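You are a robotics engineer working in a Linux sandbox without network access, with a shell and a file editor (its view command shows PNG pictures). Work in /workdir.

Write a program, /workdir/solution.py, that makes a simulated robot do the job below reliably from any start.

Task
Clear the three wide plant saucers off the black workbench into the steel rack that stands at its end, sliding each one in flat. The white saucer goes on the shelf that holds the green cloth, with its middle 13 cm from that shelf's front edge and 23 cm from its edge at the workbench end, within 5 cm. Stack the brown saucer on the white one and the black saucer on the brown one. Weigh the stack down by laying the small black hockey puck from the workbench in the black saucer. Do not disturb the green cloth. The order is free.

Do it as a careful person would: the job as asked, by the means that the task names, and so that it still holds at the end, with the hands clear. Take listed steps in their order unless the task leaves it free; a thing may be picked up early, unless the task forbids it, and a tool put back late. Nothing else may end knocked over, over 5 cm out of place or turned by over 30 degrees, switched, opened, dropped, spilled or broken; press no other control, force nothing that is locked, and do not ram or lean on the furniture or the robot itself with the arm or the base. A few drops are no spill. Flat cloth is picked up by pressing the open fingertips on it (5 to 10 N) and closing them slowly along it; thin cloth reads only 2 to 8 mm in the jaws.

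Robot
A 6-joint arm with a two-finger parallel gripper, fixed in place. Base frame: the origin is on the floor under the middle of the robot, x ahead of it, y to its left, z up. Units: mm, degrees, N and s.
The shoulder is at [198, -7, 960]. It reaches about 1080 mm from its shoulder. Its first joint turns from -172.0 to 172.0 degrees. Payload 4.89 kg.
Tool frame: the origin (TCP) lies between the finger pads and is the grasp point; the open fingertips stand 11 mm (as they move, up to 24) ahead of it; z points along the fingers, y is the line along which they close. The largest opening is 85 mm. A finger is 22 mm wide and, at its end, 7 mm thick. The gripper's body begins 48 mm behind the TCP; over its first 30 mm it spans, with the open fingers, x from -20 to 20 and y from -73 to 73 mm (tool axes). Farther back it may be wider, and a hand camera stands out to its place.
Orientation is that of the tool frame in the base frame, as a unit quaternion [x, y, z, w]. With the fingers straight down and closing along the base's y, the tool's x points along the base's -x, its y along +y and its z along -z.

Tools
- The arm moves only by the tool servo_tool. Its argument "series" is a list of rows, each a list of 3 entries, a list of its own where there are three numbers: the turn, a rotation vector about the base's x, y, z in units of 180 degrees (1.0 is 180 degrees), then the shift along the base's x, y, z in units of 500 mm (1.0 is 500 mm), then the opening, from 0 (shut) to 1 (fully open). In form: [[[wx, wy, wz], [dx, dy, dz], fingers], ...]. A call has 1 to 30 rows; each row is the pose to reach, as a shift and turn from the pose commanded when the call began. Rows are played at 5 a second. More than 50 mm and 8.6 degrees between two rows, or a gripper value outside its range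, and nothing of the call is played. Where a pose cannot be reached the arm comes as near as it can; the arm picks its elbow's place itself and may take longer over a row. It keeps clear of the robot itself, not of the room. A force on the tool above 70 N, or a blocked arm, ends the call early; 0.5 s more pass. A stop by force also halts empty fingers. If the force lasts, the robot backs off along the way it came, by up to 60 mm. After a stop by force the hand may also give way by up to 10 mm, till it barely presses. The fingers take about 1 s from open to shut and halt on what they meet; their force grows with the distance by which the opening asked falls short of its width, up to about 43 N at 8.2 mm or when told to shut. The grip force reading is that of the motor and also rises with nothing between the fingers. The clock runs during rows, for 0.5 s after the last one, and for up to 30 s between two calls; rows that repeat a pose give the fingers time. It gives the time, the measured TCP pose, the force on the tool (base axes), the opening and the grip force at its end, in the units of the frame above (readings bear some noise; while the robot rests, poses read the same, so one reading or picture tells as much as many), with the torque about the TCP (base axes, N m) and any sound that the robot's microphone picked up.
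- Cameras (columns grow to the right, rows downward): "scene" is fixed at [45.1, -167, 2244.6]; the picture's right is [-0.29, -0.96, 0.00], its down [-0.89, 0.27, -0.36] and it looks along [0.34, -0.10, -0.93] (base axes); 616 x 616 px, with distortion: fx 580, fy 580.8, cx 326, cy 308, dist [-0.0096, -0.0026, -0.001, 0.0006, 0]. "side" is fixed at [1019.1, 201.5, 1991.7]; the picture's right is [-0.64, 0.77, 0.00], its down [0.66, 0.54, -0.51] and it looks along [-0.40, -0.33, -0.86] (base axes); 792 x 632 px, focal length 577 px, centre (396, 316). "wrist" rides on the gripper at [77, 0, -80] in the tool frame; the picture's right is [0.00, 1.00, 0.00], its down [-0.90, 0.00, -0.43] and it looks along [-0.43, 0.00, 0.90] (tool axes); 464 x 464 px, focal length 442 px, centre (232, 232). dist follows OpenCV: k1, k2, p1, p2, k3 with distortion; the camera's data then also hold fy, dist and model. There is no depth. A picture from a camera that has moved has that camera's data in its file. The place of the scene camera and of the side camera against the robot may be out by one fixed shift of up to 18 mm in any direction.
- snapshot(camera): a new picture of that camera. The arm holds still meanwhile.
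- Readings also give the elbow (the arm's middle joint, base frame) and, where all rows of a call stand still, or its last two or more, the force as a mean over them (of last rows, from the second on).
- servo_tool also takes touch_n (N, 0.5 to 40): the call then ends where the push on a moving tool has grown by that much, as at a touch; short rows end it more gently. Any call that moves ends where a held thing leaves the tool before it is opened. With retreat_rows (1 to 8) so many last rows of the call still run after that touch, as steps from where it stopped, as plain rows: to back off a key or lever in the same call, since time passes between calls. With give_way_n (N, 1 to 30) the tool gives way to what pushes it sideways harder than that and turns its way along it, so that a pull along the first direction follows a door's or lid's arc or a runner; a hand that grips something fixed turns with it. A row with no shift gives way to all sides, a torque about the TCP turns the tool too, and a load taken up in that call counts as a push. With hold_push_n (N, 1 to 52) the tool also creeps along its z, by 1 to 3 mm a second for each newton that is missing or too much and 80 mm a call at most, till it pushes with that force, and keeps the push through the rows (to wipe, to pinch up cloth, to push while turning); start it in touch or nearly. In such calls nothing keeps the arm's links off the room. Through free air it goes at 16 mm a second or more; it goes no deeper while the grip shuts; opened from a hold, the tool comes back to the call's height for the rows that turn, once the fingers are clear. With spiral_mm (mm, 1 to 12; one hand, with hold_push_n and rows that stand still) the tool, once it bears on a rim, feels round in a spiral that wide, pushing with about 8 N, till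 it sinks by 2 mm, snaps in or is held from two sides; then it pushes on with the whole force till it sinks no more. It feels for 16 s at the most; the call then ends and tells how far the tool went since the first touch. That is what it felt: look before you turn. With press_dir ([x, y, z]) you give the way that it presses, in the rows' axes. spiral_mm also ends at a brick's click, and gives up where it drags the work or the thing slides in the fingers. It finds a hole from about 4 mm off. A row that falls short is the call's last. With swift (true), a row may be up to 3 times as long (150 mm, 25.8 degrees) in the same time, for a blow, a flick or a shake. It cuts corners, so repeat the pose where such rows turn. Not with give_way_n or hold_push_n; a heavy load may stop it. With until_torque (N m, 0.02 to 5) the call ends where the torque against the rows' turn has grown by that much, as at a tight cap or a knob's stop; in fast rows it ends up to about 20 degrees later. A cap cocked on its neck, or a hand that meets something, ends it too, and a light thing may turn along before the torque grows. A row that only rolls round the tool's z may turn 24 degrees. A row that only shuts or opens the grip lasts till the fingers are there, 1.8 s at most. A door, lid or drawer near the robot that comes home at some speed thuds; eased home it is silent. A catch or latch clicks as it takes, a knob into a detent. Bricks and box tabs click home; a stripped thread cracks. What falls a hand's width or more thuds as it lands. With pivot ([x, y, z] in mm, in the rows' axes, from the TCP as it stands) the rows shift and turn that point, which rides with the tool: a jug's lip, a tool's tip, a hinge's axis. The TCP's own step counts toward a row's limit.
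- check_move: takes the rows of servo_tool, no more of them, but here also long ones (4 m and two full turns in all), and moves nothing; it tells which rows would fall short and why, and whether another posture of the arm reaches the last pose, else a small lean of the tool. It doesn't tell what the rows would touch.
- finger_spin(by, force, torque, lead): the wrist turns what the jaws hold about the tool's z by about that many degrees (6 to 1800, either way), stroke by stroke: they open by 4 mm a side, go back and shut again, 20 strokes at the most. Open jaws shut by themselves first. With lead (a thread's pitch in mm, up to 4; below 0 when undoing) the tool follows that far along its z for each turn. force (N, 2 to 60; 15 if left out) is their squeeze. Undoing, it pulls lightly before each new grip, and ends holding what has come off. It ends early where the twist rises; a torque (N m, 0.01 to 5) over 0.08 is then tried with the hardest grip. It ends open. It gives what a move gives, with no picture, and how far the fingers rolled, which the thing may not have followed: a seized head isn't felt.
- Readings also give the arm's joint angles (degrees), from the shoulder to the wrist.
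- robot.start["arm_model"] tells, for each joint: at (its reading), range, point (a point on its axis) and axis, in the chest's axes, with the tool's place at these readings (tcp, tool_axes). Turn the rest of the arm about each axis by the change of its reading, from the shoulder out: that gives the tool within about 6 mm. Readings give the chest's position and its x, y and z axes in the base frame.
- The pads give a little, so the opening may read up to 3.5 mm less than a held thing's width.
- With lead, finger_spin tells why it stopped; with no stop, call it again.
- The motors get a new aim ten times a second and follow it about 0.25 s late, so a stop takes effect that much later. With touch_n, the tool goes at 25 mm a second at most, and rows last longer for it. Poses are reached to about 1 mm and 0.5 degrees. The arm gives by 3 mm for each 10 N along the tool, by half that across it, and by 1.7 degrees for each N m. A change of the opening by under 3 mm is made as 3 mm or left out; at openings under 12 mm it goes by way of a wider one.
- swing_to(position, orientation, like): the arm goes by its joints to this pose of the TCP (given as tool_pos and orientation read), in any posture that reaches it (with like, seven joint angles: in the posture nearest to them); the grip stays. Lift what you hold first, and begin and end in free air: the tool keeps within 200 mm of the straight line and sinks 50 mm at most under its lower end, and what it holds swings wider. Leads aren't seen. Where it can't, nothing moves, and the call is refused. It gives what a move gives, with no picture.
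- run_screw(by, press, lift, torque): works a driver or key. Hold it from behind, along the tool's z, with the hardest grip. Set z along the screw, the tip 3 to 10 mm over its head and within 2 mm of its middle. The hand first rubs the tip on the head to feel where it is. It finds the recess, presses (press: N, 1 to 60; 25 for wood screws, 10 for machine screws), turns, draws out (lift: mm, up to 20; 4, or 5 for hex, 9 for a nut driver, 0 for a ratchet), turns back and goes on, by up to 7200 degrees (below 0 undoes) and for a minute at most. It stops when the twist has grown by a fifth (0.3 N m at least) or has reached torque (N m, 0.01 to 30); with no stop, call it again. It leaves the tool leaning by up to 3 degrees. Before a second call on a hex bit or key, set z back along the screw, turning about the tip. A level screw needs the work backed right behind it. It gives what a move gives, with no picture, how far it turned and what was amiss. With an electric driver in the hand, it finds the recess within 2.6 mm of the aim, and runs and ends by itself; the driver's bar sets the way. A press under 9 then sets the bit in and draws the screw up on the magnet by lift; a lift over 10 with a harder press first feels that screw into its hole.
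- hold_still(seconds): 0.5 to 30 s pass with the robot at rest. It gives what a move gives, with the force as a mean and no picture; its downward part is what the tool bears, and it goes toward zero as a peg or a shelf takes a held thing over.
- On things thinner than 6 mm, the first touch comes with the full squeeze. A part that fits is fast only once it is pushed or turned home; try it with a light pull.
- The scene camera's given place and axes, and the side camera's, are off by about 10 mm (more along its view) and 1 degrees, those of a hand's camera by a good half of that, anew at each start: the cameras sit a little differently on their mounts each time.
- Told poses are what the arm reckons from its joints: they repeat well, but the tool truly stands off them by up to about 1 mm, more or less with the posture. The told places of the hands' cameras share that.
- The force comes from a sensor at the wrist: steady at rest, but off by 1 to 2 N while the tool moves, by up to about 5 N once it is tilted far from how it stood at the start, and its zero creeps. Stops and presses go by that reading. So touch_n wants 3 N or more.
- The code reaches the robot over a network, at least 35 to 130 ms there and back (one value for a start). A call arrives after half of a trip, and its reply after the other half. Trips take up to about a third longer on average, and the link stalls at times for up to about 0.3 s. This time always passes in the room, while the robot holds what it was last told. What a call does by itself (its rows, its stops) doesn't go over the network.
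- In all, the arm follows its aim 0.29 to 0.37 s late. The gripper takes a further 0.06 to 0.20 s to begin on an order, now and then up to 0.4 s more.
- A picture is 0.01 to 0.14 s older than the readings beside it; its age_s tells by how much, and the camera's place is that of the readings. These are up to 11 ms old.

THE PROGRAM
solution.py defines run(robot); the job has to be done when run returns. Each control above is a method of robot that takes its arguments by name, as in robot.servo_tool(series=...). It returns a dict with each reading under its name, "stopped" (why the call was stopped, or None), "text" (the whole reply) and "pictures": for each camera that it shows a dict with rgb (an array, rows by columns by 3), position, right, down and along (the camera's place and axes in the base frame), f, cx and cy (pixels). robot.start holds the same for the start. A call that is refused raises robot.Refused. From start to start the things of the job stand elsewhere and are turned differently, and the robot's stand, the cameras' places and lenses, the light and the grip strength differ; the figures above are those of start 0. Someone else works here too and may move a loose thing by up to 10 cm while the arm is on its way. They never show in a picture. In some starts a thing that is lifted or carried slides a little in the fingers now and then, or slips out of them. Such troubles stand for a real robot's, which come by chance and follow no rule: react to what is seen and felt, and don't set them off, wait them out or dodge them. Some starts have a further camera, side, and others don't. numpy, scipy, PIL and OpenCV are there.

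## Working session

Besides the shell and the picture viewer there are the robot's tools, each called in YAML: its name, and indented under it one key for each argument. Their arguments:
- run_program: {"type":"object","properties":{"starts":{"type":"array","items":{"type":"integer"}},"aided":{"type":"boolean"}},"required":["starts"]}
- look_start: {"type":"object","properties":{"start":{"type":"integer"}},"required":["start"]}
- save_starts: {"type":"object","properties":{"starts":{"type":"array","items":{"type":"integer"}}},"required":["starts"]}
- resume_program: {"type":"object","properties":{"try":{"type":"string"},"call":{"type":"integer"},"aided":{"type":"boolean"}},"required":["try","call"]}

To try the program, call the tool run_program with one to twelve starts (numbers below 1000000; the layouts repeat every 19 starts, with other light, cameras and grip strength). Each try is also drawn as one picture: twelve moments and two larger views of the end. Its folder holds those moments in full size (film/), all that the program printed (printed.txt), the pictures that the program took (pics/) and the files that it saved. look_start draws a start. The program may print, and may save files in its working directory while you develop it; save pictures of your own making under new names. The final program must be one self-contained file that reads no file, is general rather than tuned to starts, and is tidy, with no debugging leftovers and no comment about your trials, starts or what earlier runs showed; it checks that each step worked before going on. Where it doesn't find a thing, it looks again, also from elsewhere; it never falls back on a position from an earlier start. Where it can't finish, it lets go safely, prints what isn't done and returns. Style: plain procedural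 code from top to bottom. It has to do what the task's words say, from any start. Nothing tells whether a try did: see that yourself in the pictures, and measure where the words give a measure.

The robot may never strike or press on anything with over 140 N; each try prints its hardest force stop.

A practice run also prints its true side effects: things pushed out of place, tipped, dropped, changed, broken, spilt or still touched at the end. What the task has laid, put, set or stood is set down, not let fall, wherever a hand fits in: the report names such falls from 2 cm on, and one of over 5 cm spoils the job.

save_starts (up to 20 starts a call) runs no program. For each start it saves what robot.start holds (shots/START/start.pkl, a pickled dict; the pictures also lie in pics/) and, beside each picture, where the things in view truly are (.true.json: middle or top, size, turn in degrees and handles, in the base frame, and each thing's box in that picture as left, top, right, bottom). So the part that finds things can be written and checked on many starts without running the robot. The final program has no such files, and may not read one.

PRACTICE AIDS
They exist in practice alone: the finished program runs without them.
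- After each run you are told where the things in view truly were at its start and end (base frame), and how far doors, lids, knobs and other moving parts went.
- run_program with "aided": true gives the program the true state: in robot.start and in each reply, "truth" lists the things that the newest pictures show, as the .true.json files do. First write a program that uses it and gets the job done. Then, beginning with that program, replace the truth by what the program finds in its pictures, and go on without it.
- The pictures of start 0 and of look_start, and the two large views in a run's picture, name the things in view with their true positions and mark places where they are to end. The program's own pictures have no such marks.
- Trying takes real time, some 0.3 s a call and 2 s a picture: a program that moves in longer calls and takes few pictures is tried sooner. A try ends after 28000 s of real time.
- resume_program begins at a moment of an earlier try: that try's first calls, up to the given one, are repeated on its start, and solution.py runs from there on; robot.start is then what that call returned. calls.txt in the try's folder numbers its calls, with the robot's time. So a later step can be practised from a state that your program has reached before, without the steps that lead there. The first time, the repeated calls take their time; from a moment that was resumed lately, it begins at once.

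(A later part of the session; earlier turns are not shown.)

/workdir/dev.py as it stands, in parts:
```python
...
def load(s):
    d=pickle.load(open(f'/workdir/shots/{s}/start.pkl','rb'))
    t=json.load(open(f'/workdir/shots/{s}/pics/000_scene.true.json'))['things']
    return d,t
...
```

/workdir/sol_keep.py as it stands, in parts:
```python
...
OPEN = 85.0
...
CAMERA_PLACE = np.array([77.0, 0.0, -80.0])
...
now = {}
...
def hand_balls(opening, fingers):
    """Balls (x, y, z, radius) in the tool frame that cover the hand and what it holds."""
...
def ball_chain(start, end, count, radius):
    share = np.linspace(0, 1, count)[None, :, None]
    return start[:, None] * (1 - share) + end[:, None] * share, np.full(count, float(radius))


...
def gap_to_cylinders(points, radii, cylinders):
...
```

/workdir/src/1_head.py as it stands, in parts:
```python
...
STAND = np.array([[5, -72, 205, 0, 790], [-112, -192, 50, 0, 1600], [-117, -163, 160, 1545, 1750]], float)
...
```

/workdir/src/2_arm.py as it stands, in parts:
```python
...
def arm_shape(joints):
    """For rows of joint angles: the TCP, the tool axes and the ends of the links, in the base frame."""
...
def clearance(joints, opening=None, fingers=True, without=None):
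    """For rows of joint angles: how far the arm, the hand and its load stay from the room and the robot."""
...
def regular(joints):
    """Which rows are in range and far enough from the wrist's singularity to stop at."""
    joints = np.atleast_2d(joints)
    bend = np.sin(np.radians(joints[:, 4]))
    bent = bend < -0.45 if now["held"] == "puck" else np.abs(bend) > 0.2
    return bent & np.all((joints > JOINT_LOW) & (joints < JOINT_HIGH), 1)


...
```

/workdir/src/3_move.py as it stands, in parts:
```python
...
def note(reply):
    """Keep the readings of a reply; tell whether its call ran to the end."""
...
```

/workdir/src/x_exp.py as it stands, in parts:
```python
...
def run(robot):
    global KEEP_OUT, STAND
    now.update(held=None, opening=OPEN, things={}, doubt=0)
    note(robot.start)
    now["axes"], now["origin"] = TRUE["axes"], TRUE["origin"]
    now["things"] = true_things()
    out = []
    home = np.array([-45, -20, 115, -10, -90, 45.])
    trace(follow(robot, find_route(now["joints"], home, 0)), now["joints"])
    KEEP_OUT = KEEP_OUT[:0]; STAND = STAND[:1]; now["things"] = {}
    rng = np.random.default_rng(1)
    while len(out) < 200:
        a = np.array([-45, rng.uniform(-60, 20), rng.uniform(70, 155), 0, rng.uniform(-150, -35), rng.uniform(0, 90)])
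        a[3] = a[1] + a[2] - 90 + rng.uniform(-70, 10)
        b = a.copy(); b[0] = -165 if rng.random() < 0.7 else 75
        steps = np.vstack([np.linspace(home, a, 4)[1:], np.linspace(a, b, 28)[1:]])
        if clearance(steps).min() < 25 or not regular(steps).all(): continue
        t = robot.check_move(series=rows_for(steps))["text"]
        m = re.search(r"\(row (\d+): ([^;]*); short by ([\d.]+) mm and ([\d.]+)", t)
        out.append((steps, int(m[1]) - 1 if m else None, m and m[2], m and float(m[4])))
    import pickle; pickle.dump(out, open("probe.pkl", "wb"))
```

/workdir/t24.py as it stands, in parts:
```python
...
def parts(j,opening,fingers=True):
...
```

```bash
cd /workdir; python3 sm.py 12
```

```text
== 021_start53 L15 drag 2 pinched 3 low 4 push 3 grip 1 frame [41.1 22.7] [2.4 1.9 2.9 0.5] | 394s RESULT []  {white: [229,129,1002],brown: [228,126,1024],black: [225,122,1046],puck: [224,124,1072]} cpu 17.4
== 021_start54 L16 drag 3 pinched 3 low 4 push 3 grip 1 frame [34.1 16.2] [-0.1  1.7 -0.   1.4] | 409s RESULT []  {white: [232,129,1002],brown: [228,126,1024],black: [224,125,1046],puck: [224,127,1072]} cpu 18.7
== 021_start55 L17 drag 3 pinched 3 low 4 push 3 grip 1 frame [32.6 14.3] [-0.8  0.8 -0.1 -0.9] | 404s RESULT []  {white: [227,135,1002],brown: [225,138,1024],black: [221,138,1046],puck: [222,139,1072]} cpu 17.4
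     75 193s #in hand brown [ -1.5 -0.6 119.9] -> [ 7.4 0.3 119.8] at [-174.1 -155.6 975. ] tilt 1 w 21.8 None
     151 393s lowered puck [ 0.3 -0.2 3.7] 67.3
== 021_start56 L18 drag 3 pinched 3 low 4 push 3 grip 1 frame [28.  10.1] [-1.6  1.6 -0.9 -0.1] | 419s RESULT []  {white: [228,130,1002],brown: [230,127,1024],black: [233,127,1046],puck: [233,128,1072]} cpu 17.8
     119 321s #in hand black [ -1.7 0.1 120.6] -> [ 6.6 0.5 122.8] at [ 79. -260. 1068.] tilt 0 w 21.9 None
== 021_start57 L0 drag 3 pinched 3 low 4 push 3 grip 1 frame [26.9  7.9] [ 1.9 -0.1  1.9  0. ] | 424s RESULT []  {white: [233,129,1002],brown: [236,130,1024],black: [238,127,1046],puck: [237,128,1072]} cpu 19.5
     152 413s lowered puck [ 0.2 -0.5 6.6] 67.2
     153 415s #touch 10 [ 237.3 125.6 1071.9] [-0.1 2.9 0.4] [-95. 26.3 0. 77. -10.9 -62.7 -11.8]
== 021_start58 L1 drag 2 pinched 3 low 4 push 3 grip 1 frame [33.9 15.5] [ 0.4  1.1  1.6 -1.9] | 368s RESULT []  {white: [225,135,1002],brown: [224,132,1024],black: [220,132,1046],puck: [220,134,1072]} cpu 16.4
== 021_start60 L3 drag 2 pinched 3 low 4 push 3 grip 1 frame [25.7  7.7] [ 2.2 -2.4  2.2 -2.3] | 376s RESULT []  {white: [231,132,1002],brown: [230,134,1024],black: [225,136,1046],puck: [223,141,1072]} cpu 17.2
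== 021_start64 L7 drag 3 pinched 3 low 4 push 3 grip 1 frame [22.6  3.1] [ 0.2  0.7  0.9 -1. ] | 409s RESULT []  {white: [227,127,1002],brown: [228,123,1024],black: [227,121,1046],puck: [225,122,1072]} cpu 19.6
== 021_start68 L11 drag 3 pinched 3 low 4 push 3 grip 1 frame [21.8  4.7] [-2.4  2.4 -1.5  0.1] | 438s RESULT []  {white: [227,129,1002],brown: [225,125,1024],black: [223,119,1046],puck: [223,118,1072]} cpu 27.0
     37 102s #tilt white 21 at [ -67.3 -167.6 1058. ] rel [ -0.8 0.5 122.3] w 22.0
     39 107s #tilt white 0 at [ 166.8 -196.6 1144. ] rel [ -0.8 0.5 122.5] w 22.0
     80 216s #tilt brown 21 at [ -41.1 -168.3 1059. ] rel [ -2.6 -0.3 121.1] w 22.0
     82 222s #tilt brown 0 at [ 211.3 -154.9 1155. ] rel [ -2.4 -0.4 120.9] w 22.0
     123 332s #tilt black 21 at [ -65.9 -167.6 1058. ] rel [ 0. -0. 122.3] w 22.0
     125 338s #tilt black 0 at [ 166.1 -180.3 1124. ] rel [ 0.2 0.6 121.7] w 22.0
== 021_start70 L13 drag 3 pinched 3 low 4 push 3 grip 1 frame [34.9 15.8] [0.5 3.1 1.5 0.6] | 415s RESULT []  {white: [229,128,1002],brown: [229,124,1024],black: [228,122,1046],puck: [228,124,1072]} cpu 18.7
== 021_start83 L7 drag 3 pinched 3 low 4 push 5 grip 1 frame [37.6 20. ] [-1.5  3.6 -0.8  1.9] | 442s RESULT []  {white: [227,125,1002],brown: [225,119,1024],black: [224,114,1046],puck: [222,113,1072]} cpu 22.1
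     87 224s #short [-108.6 19.4 71.9 -56.2 -81. 66.9] 0.0 , approached as far as the arm can: row 18 (row 18: the arm would meet the robot's body; short by 10.0 mm and 5.0 de
     87 224s off route True [-109.2 22.1 70.3 -58.7 -82.1 76. ] [-108.6 19.4 71.9 -56.2 -81. 66.9] 0.0
     88 226s #short [-108.6 19.4 71.9 -56.1 -81. 66.8] 0.0 , approached as far as the arm can: row 2 (row 2: the arm would meet the robot's body; short by 6.0 mm and 3.0 degre
     88 226s off route True [-109.2 22.1 70.3 -58.7 -82.1 76. ] [-108.6 19.4 71.9 -56.1 -81. 66.8] 0.0
     89 227s #short [-108.5 20. 71.3 -56.8 -81.6 68.5] 0.0 , approached as far as the arm can: row 2 (row 2: the arm would meet the robot's body; short by 3.0 mm and 2.0 degre
     90 228s #short [-108.5 20. 71.5 -56.7 -81.6 68.5] 0.0 , approached as far as the arm can: row 1 (row 1: the arm would meet the robot's body; short by 6.0 mm and 1.0 degre
     98 248s #short [-109. 22.2 70.7 -58.4 -82.3 75.7] 0.0 , approached as far as the arm can: row 1 (row 1: the arm would meet the robot's body; short by 4.0 mm and 0.0 degre
     99 249s #short [-109. 22.2 70.7 -58.4 -82.3 75.7] 0.0 , approached as far as the arm can: row 1 (row 1: the arm would meet the robot's body; short by 4.0 mm and 0.0 degre
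     100 250s #short [-109. 22.2 70.7 -58.4 -82.3 75.7] 0.0 , approached as far as the arm can: row 1 (row 1: the arm would meet the robot's body; short by 3.0 mm and 2.0 degr
     100 250s off route True [-103.5 -4. 86.3 -34. -72.6 -8.4] [-109. 22.2 70.7 -58.4 -82.3 75.7] 0.0
     101 251s #short [-109. 22.2 70.7 -58.4 -82.3 75.7] 0.0 , approached as far as the arm can: row 1 (row 1: the arm would meet the robot's body; short by 3.0 mm and 2.0 degr
     101 251s off route True [-103.5 -4. 86.3 -34. -72.6 -8.4] [-109. 22.2 70.7 -58.4 -82.3 75.7] 0.0
     102 252s #short [-109. 22.2 70.7 -58.4 -82.3 75.7] 0.0 , approached as far as the arm can: row 1 (row 1: the arm would meet the robot's body; short by 3.0 mm and 2.0 degr
     102 252s off route True [-103.5 -4. 86.3 -34. -72.6 -8.4] [-109. 22.2 70.7 -58.4 -82.3 75.7] 0.0
     103 253s #short [-109. 22.2 70.7 -58.4 -82.3 75.7] 0.0 , approached as far as the arm can: row 1 (row 1: the arm would meet the robot's body; short by 3.0 mm and 2.0 degr
     103 253s off route True [-103.5 -4. 86.3 -34. -72.6 -8.4] [-109. 22.2 70.7 -58.4 -82.3 75.7] 0.0
     139 350s #in hand black [ -2.5 0.4 120.7] -> [ -8. -0.3 121.1] at [ 206.4 62.2 1085. ] tilt 1 w 22.0 None
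== 021_start87 L11 drag 3 pinched 3 low 4 push 4 grip 1 frame [30.8 11.6] [ 0.2 -0.5  0.3 -0.9] | 461s RESULT []  {white: [225,129,1002],brown: [224,128,1024],black: [224,125,1046],puck: [223,127,1072]} cpu 26.1
     35 96s #tilt white 21 at [ -65.9 -167.6 1058. ] rel [ 0.1 0.6 122.4] w 22.0
     37 101s #tilt white 0 at [ 167.5 -195.9 1150. ] rel [ 0.1 0.5 122.5] w 22.0
     78 214s #tilt brown 21 at [ -66.6 -169.7 1060. ] rel [ 0.5 0.3 120.1] w 22.0
     80 220s #tilt brown 1 at [ 274.9 -173.3 1145. ] rel [ 0.4 0.8 119.9] w 22.0
     120 332s #tilt black 21 at [ -65.2 -169.7 1060. ] rel [ 1.4 0.5 120.3] w 22.0
     122 337s #tilt black 0 at [ 157.6 -173.3 1131. ] rel [ 1. 0.9 120.3] w 22.0
```

```bash
cd /workdir && cat > t29.py <<'EOF'
exec(open('t24.py').read().split("if __name__")[0])
for j in ([-108.6,19.4,71.9,-56.2,-81,66.9],[-109,22.2,70.7,-58.4,-82.3,75.7]):
    parts(np.array(j),0)
    tcp,ax,ends=arm_shape(np.array(j)); print('cam',tcp[0]+ax[0]@CAMERA_PLACE,'z',ax[0][:,2]*100)
EOF
python3 t29.py; sed -n '/^8[0-9] /,/^110 /p' runs/021_start83/log.txt | grep -v "#short" | cut -c1-170; ls runs/*/probe.pkl; grep -n "probe" t*.py | head
```

```text
tcp [  38.8 -601.8 1096.7] ends [[191.0, -44.0, 960.0], [146.0, -178.0, 1361.0], [22.0, -136.0, 1361.0], [-103.0, -507.0, 1352.0], [17.0, -548.0, 1352.0], [44.0, -468.0, 1298.0]]
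wrist-trunk [455.9] wrist-upper [208.9] hand-trunk [447.1] hand-upper [200.1] hand-fore [126.2] all hand-fore [44.]
stand [13.8]
cam [ -35.9 -565.1 1170.2] z [ -2.1 -55.3 -83.3]
tcp [  28.7 -602.1 1075.3] ends [[190.0, -45.0, 960.0], [138.0, -197.0, 1353.0], [14.0, -154.0, 1353.0], [-113.0, -524.0, 1334.0], [7.0, -566.0, 1334.0], [36.0, -483.0, 1286.0]]
wrist-trunk [461.2] wrist-upper [206.3] hand-trunk [443.4] hand-upper [198.] hand-fore [126.9] all hand-fore [43.1]
stand [14.1]
cam [ -46.  -558.9 1145.2] z [ -2.8 -49.4 -86.9]
85 217s   saw brown [ 216.2   66.  1024. ] [336.9  41.9  39.2] [ 75. 111. 144.] err [-0.1 -2.6  0. ]
85 217s push brown [ 216.2   66.  1024. ] [ 226.3  125.7 1024. ] [ 0.4  0.3 -0.9]
87 224s off route True [-109.2   22.1   70.3  -58.7  -82.1   76. ] [-108.6   19.4   71.9  -56.2  -81.    66.9] 0.0
88 226s off route True [-109.2   22.1   70.3  -58.7  -82.1   76. ] [-108.6   19.4   71.9  -56.1  -81.    66.8] 0.0
94 236s   saw brown [ 216.4   65.8 1024. ] [338.8  42.   40.9] [ 75.2 115.  143.8] err [ 0.  -2.8  0. ]
94 236s push brown [ 216.4   65.8 1024. ] [ 226.3  125.7 1024. ] [ 0.4  0.3 -0.9]
100 250s off route True [-103.5   -4.    86.3  -34.   -72.6   -8.4] [-109.    22.2   70.7  -58.4  -82.3   75.7] 0.0
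101 251s off route True [-103.5   -4.    86.3  -34.   -72.6   -8.4] [-109.    22.2   70.7  -58.4  -82.3   75.7] 0.0
102 252s off route True [-103.5   -4.    86.3  -34.   -72.6   -8.4] [-109.    22.2   70.7  -58.4  -82.3   75.7] 0.0
103 253s off route True [-103.5   -4.    86.3  -34.   -72.6   -8.4] [-109.    22.2   70.7  -58.4  -82.3   75.7] 0.0
106 260s   saw brown [ 216.2   64.9 1024. ] [352.9  41.   39. ] [ 64.8  81.  143. ] err [-0.1 -3.7  0. ]
106 260s push brown [ 216.2   64.9 1024. ] [ 226.3  125.7 1024. ] [ 0.4  0.3 -0.9]
110 275s   #moved brown servo_tool [ 217.7   65.  1024. ] -> [ 226.2  118.8 1024. ] tilt 0 hand [ 202.   -40.  1035.5]
runs/012_start27/probe.pkl
runs/015_start8/probe.pkl
t12.py:4:P=pickle.load(open('runs/015_start8/probe.pkl','rb'))
t8.py:15:for steps,k,why in pickle.load(open(sorted(glob.glob('runs/*/probe.pkl'))[-1],'rb')):
t9.py:15:for steps,k,why in pickle.load(open(sorted(glob.glob('runs/*/probe.pkl'))[-1],'rb')):
```

```bash
cd /workdir && python3 - <<'EOF'
import pickle,numpy as np,json,glob
for s in list(range(0,19,2))+[100,107,111]:
    d=pickle.load(open(f'shots/{s}/start.pkl','rb')); print(s,np.round(d['pictures']['scene']['position']).tolist(),end='; ')
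print()
print(json.load(open(sorted(glob.glob('runs/021_start83/pics/*scene*.json'))[0])).get('position'))
EOF
cat t12.py | head -30; ls runs/021_start83/film | head -20
```

```text
0 [45.0, -167.0, 2245.0]; 2 [397.0, -131.0, 2281.0]; 4 [439.0, 142.0, 2304.0]; 6 [126.0, -73.0, 2243.0]; 8 [92.0, -373.0, 2289.0]; 10 [380.0, -405.0, 2255.0]; 12 [1107.0, 261.0, 1739.0]; 14 [322.0, -112.0, 2269.0]; 16 [440.0, 263.0, 2264.0]; 18 [606.0, -342.0, 2306.0]; 100 [249.0, 78.0, 2259.0]; 107 [476.0, -233.0, 2305.0]; 111 [316.0, -51.0, 2288.0]; 
[476.3, -169.1, 2288.2]
exec(open('t5.py').read().split("if __name__")[0])
import pickle,glob,collections
setup(8)
P=pickle.load(open('runs/015_start8/probe.pkl','rb'))
print(collections.Counter(p[2] for p in P))
def groups(q):
    tcp, axes, ends = arm_shape(np.array(q,float))
    shoulder, elbow_out, elbow_in, wrist1, wrist2, wrist3 = ends
    balls = hand_balls(85, True)
    hand = tcp[:, None] + balls[:, :3] @ axes.transpose(0, 2, 1), balls[:, 3]
    return dict(upper=ball_chain(shoulder, elbow_out, 12, 54),elbow=ball_chain(elbow_out, elbow_in, 3, 61),fore=ball_chain(elbow_in, wrist1, 12, 45),
       w12=ball_chain(wrist1, wrist2, 4, 44),w23=ball_chain(wrist2, wrist3, 3, 44),hand=hand)
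lim,ok=[[27.4,-41.3,138.6,7.2,-93.8,89.8],[-132.,-37.7,137.9,-4.5,-46.8,71.5]],[]
for steps,k,why,deg in P:
    if k is None: ok.append(steps[-1])
    elif 'body' in why and k>3:
        d=steps[k]-steps[k-1]; lim.append(steps[k]-d*min(1,deg/abs(d[0])))
        ok.append(steps[k-1])
lim=np.array(lim); print(len(lim),len(ok))
G=groups(lim)


from scipy.optimize import differential_evolution
O=groups(np.array(ok))
def gp(G,p):
    x,y,r,hx,hy,hr,hf,ext,er,ext2,er2,hd=p
    cyl=[[x,y,r,0,1600],[hx,hy,hr,hf,1750]]
    out=[gap_to_cylinders(g[0],g[1]+(hd if n=='hand' else 0),cyl) for n,g in G.items()]
    w=G['w12'][0]; out.append(gap_to_cylinders(w[:,:1]+(w[:,:1]-w[:,-1:])*ext/127,np.array([er]),cyl))
    w=G['elbow'][0]; out.append(gap_to_cylinders(w[:,:1]+(w[:,:1]-w[:,-1:])*ext2/131,np.array([er2]),cyl))
00_0s.png
01_27s.png
02_48s.png
03_74s.png
04_98s.png
05_127s.png
06_152s.png
07_197s.png
08_247s.png
09_316s.png
10_371s.png
11_442s.png
```

View /workdir/runs/021_start83/film.png

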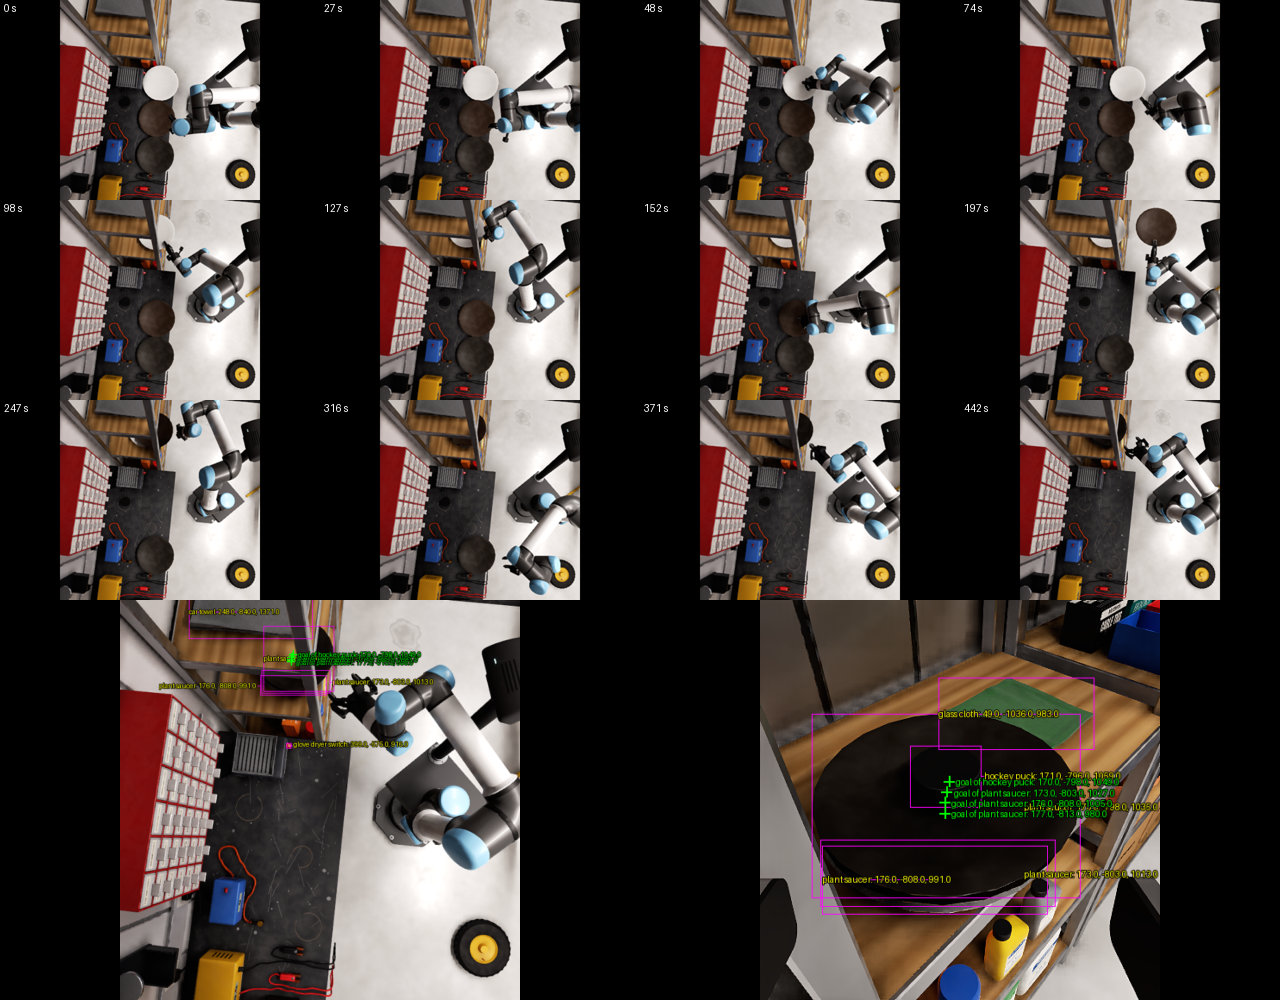

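```bash
cd /workdir && cp solution.py sol_keep.py && cat > src/x_exp2.py <<'EOF'

import re
def trace(*a): pass
def rows_for(steps):
    tcp, axes, _ = arm_shape(steps)
    turns = (Rotation.from_matrix(axes) * now["turn"].inv()).as_rotvec(degrees=True)
    return [[(t / 180).tolist(), (s / 500).tolist(), now["opening"] / OPEN] for t, s in zip(turns, tcp - now["tcp"])]
def run(robot):
    now.update(held=None, opening=0, things={}, doubt=0, dead_ends=[])
    note(robot.start)
    home = now["joints"]; out = []
    rng = np.random.default_rng(1)
    print(home, now["width"])
    def probe(a, b):
        steps = np.vstack([np.linspace(home, a, 5)[1:], np.linspace(a, b, 27)[1:]])
        t = robot.check_move(series=rows_for(steps))["text"]
        m = re.search(r"\(row (\d+): ([^;]*); short by ([\d.]+) mm and ([\d.]+)", t)
        out.append((steps, int(m[1]) - 1 if m else None, m and m[2], m and float(m[4])))
        return (int(m[1]), steps[int(m[1]) - 1].round(1).tolist(), m[2][-12:], m[4]) if m else None
    base = np.array([-109, 22, 71, -58, -82, 76.])
    for k, (lo, hi) in {0: (-85, -115), 3: (-20, -62), 5: (20, 100), 4: (-60, -100), 1: (0, 30)}.items():
        for first in (-109, -85):
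            a, b = base.copy(), base.copy(); a[0] = b[0] = first; a[k], b[k] = lo, hi
            print(k, first, probe(a, b))
EOF
cat src/1_head.py src/2_arm.py src/3_move.py src/x_exp2.py > solution.py
```

```text
(no output)
```

resume_program:
  try: "021_start83"
  call: 86

```text
start 83: the program ran to its end; ended at 221 s after 10 calls; force stops 0; side effects: none; picture: runs/022_start83/film.png
truly, at the start (base frame, mm): plant saucer middle [346.0, -431.0, 891.0], turned 45.0 degrees; car care rack third shelf top [156.0, -948.0, 980.0], turned -135.0 degrees; plant saucer middle [548.0, -230.0, 891.0], turned 45.0 degrees; plant saucer middle [735.0, -14.0, 891.0], turned 45.0 degrees; hockey puck middle [663.0, -494.0, 893.0], turned -92.0 degrees; glass cloth middle [49.0, -1036.0, 983.0], its own corners [[46.0, -1171.0, 983.0], [181.0, -1044.0, 984.0], [54.0, -908.0, 983.0], [-81.0, -1034.0, 983.0]], 100% lying open
truly, at the end (base frame, mm): plant saucer middle [175.0, -807.0, 991.0], turned 40.0 degrees; car care rack third shelf top [156.0, -948.0, 980.0], turned -135.0 degrees; plant saucer middle [140.0, -759.0, 1013.0], turned 6.0 degrees; plant saucer middle [735.0, -14.0, 891.0], turned 45.0 degrees; hockey puck middle [663.0, -494.0, 893.0], turned -92.0 degrees; glass cloth middle [49.0, -1036.0, 983.0], its own corners [[46.0, -1171.0, 983.0], [181.0, -1044.0, 984.0], [54.0, -908.0, 983.0], [-81.0, -1034.0, 983.0]], 100% lying open; car towel middle [248.0, -840.0, 1371.0], its own corners [[297.0, -1027.0, 1363.0], [303.0, -1024.0, 1369.0], [309.0, -1018.0, 1376.0], [287.0, -1015.0, 1380.0]], 26% lying open; glove dryer switch middle [399.0, -575.0, 916.0], turned to -0.0 degrees (shut 0.0, open 50.0)
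truly, parts that move: fresh cells drawer slides from 0 (shut) to 105 (open) mm: 0 at the start, 0 to 0 on the way, 0 at the end; red terminals drawer slides from 0 (shut) to 105 (open) mm: 0 at the start, 0 to 0 on the way, 0 at the end; glove dryer switch turns from 0 (shut) to 50 (open) degrees: -0 at the start, -0 to -0 on the way, -0 at the end; reflectors drawer slides from 0 (shut) to 105 (open) mm: 0 at the start, 0 to 0 on the way, 0 at the end; chain links drawer slides from 0 (shut) to 105 (open) mm: 0 at the start, 0 to 0 on the way, 0 at the end; toggles drawer slides from 0 (shut) to 105 (open) mm: 0 at the start, 0 to 0 on the way, 0 at the end; inflator switch turns from 0 (shut) to 50 (open) degrees: -0 at the start, -0 to -0 on the way, -0 at the end
[-103.7   -3.9   86.2  -34.3  -72.    -8.5] 0.0
0 -109 (26, [-110.4, 22.0, 71.0, -58.0, -82.0, 76.0], "robot's body", '1.0')
0 -85 (26, [-110.4, 22.0, 71.0, -58.0, -82.0, 76.0], "robot's body", '1.0')
3 -109 (4, [-109.0, 22.0, 71.0, -20.0, -82.0, 76.0], "robot's body", '7.0')
3 -85 None
5 -109 None
5 -85 None
4 -109 None
4 -85 None
1 -109 (2, [-106.4, -2.0, 78.6, -46.2, -77.0, 33.8], "robot's body", '8.0')
1 -85 None
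```

```bash
cd /workdir && python3 - <<'EOF'
s=open('src/x_exp2.py').read()
i=s.index('    base = np.array')
s=s[:i]+'''    global KEEP_OUT, STAND
    KEEP_OUT = KEEP_OUT[:0]; STAND = STAND[:1]; now["axes"], now["origin"] = np.eye(3), np.zeros(3)
    while len(out) < 160:
        a = np.array([-80, rng.uniform(-25, 50), rng.uniform(50, 135), 0, rng.uniform(-120, -35), rng.uniform(0, 90)])
        a[3] = a[1] + a[2] - 90 + rng.uniform(-70, 5)
        b = a.copy(); b[0] = -132
        steps = np.vstack([np.linspace(home, a, 5)[1:], np.linspace(a, b, 27)[1:]])
        if clearance(steps).min() < 25 or not regular(steps).all() or not 900 < arm_shape(a)[0][0, 2] < 1400: continue
        probe(a, b)
    import pickle; pickle.dump(out, open("probe.pkl", "wb"))
'''
s=s.replace("    global KEEP_OUT, STAND\n","").replace("def run(robot):\n","def run(robot):\n    global KEEP_OUT, STAND\n")
open('src/x_exp2.py','w').write(s)
EOF
cat src/1_head.py src/2_arm.py src/3_move.py src/x_exp2.py > solution.py
```

```text
(no output)
```

resume_program:
  try: "021_start83"
  call: 86

```text
start 83: the program ran to its end; ended at 233 s after 160 calls; force stops 0; side effects: none; picture: runs/023_start83/film.png
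truly, at the start (base frame, mm): plant saucer middle [346.0, -431.0, 891.0], turned 45.0 degrees; car care rack third shelf top [156.0, -948.0, 980.0], turned -135.0 degrees; plant saucer middle [548.0, -230.0, 891.0], turned 45.0 degrees; plant saucer middle [735.0, -14.0, 891.0], turned 45.0 degrees; hockey puck middle [663.0, -494.0, 893.0], turned -92.0 degrees; glass cloth middle [49.0, -1036.0, 983.0], its own corners [[46.0, -1171.0, 983.0], [181.0, -1044.0, 984.0], [54.0, -908.0, 983.0], [-81.0, -1034.0, 983.0]], 100% lying open
truly, at the end (base frame, mm): plant saucer middle [175.0, -807.0, 991.0], turned 40.0 degrees; plant saucer middle [140.0, -759.0, 1013.0], turned 6.0 degrees; plant saucer middle [735.0, -14.0, 891.0], turned 45.0 degrees; hockey puck middle [663.0, -494.0, 893.0], turned -92.0 degrees; glass cloth middle [49.0, -1036.0, 983.0], its own corners [[46.0, -1171.0, 983.0], [181.0, -1044.0, 984.0], [54.0, -908.0, 983.0], [-81.0, -1034.0, 983.0]], 100% lying open; car towel middle [248.0, -840.0, 1371.0], its own corners [[297.0, -1027.0, 1363.0], [303.0, -1024.0, 1369.0], [309.0, -1018.0, 1376.0], [287.0, -1015.0, 1380.0]], 26% lying open; glove dryer switch middle [399.0, -575.0, 916.0], turned to -0.0 degrees (shut 0.0, open 50.0)
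truly, parts that move: glove dryer switch turns from 0 (shut) to 50 (open) degrees: -0 at the start, -0 to -0 on the way, -0 at the end
[-103.7   -3.9   86.2  -34.3  -72.    -8.5] 0.0
```

```bash
cd /workdir && cp sol_keep.py solution.py && cat > t30.py <<'EOF'
exec(open('t24.py').read().split("if __name__")[0])
import pickle,glob,collections
from scipy.optimize import differential_evolution
lim,ok=[[27.4,-41.3,138.6,7.2,-93.8,89.8],[-132.,-37.7,137.9,-4.5,-46.8,71.5]],[]
for f in sorted(glob.glob('runs/*/probe.pkl'))[1:]:
  P=pickle.load(open(f,'rb')); print(f,collections.Counter(p[2] for p in P))
  for steps,k,why,deg in P:
    if k is None: ok.append(steps[-1])
    elif 'body' in why and k>4:
        d=steps[k]-steps[k-1]; lim.append(steps[k]-d*min(1,deg/abs(d[0]))); ok.append(steps[k-1])
lim=np.array(lim); ok=np.array(ok); print(len(lim),len(ok))
def groups(q):
    tcp, axes, ends = arm_shape(q)
    shoulder, elbow_out, elbow_in, wrist1, wrist2, wrist3 = ends
    balls = hand_balls(60, True)
    hand = tcp[:, None] + balls[:, :3] @ axes.transpose(0, 2, 1), balls[:, 3]
    return dict(upper=ball_chain(shoulder, elbow_out, 8, 54),elbow=ball_chain(elbow_out, elbow_in, 3, 61),fore=ball_chain(elbow_in, wrist1, 9, 45),
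       w12=ball_chain(wrist1 - 0.1 * (wrist2 - wrist1), wrist2, 4, 44),w23=ball_chain(wrist2, wrist3, 3, 44),hand=hand,
       hw=(( wrist1 + (wrist2 - wrist1) / 6)[:,None],np.array([92.])),he=(elbow_out[:,None],np.array([92.])))
G=groups(lim); O=groups(ok)
for c,cn in ((STAND[1:2],'pole'),(STAND[2:],'head')):
    g=np.array([gap_to_cylinders(*v,c) for v in G.values()]); a=np.array([gap_to_cylinders(*v,STAND[1:]) for v in G.values()]).min(0)
    for i,n in enumerate(G):
        m=np.isclose(g[i],a)
        if m.any(): print(cn,n,m.sum(),np.percentile(a[m],[0,10,50,90,100]))
a=np.array([gap_to_cylinders(*v,STAND[1:]) for v in G.values()]).min(0)
for j,x in sorted(zip(lim.round().tolist(),a),key=lambda t:-t[1])[:12]: print(j,round(x),np.array(arm_shape(np.array(j))[2])[[2,3],0].round().tolist())
EOF
python3 t30.py
```

```text
runs/015_start8/probe.pkl Counter({"the arm would meet the robot's body": 158, None: 42})
runs/023_start83/probe.pkl Counter({"the arm would meet the robot's body": 160})
318 358
pole elbow 47 [-33.7 -27.9 -12.9   5.4  25.8]
pole fore 128 [-13.6 -12.8  -7.5  13.1  16.8]
pole hand 4 [-26.  -26.  -19.4 -12.6 -12.5]
pole hw 98 [-10.8  -8.1  -2.    5.9   9. ]
pole he 4 [-13.9 -13.9 -12.6 -11.3 -11.2]
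head fore 2 [-3.8 -2.   5.  12.1 13.9]
head hw 35 [-24.  -15.5  -2.2  12.   18.5]
[50.0, -17.0, 123.0, -4.0, -83.0, 6.0] 26 [[-25.0, -91.0, 1366.0], [217.0, 198.0, 1258.0]]
[-72.0, -19.0, 81.0, -58.0, -90.0, 49.0] 19 [[24.0, 134.0, 1362.0], [131.0, -195.0, 1546.0]]
[-74.0, -16.0, 78.0, -32.0, -103.0, 61.0] 18 [[34.0, 115.0, 1369.0], [130.0, -218.0, 1553.0]]
[-108.0, 23.0, 120.0, 47.0, -65.0, 60.0] 17 [[15.0, -160.0, 1351.0], [-58.0, -384.0, 1038.0]]
[-107.0, 4.0, 71.0, -28.0, -65.0, 51.0] 16 [[58.0, -30.0, 1384.0], [-53.0, -392.0, 1485.0]]
[-109.0, 3.0, 75.0, -33.0, -124.0, 74.0] 16 [[59.0, -23.0, 1384.0], [-65.0, -386.0, 1466.0]]
[-109.0, 19.0, 110.0, 35.0, -55.0, 44.0] 15 [[22.0, -133.0, 1362.0], [-78.0, -421.0, 1115.0]]
[41.0, -19.0, 80.0, -50.0, -78.0, 70.0] 15 [[-49.0, -85.0, 1362.0], [210.0, 139.0, 1552.0]]
[-109.0, 18.0, 90.0, -0.0, -105.0, 22.0] 14 [[24.0, -126.0, 1364.0], [-98.0, -479.0, 1243.0]]
[-109.0, 23.0, 80.0, -52.0, -102.0, 16.0] 14 [[13.0, -159.0, 1351.0], [-112.0, -520.0, 1263.0]]
[-109.0, 17.0, 86.0, -41.0, -42.0, 77.0] 14 [[26.0, -120.0, 1366.0], [-98.0, -481.0, 1278.0]]
[-99.0, 7.0, 59.0, -40.0, -66.0, 34.0] 14 [[59.0, -52.0, 1382.0], [3.0, -406.0, 1541.0]]
```

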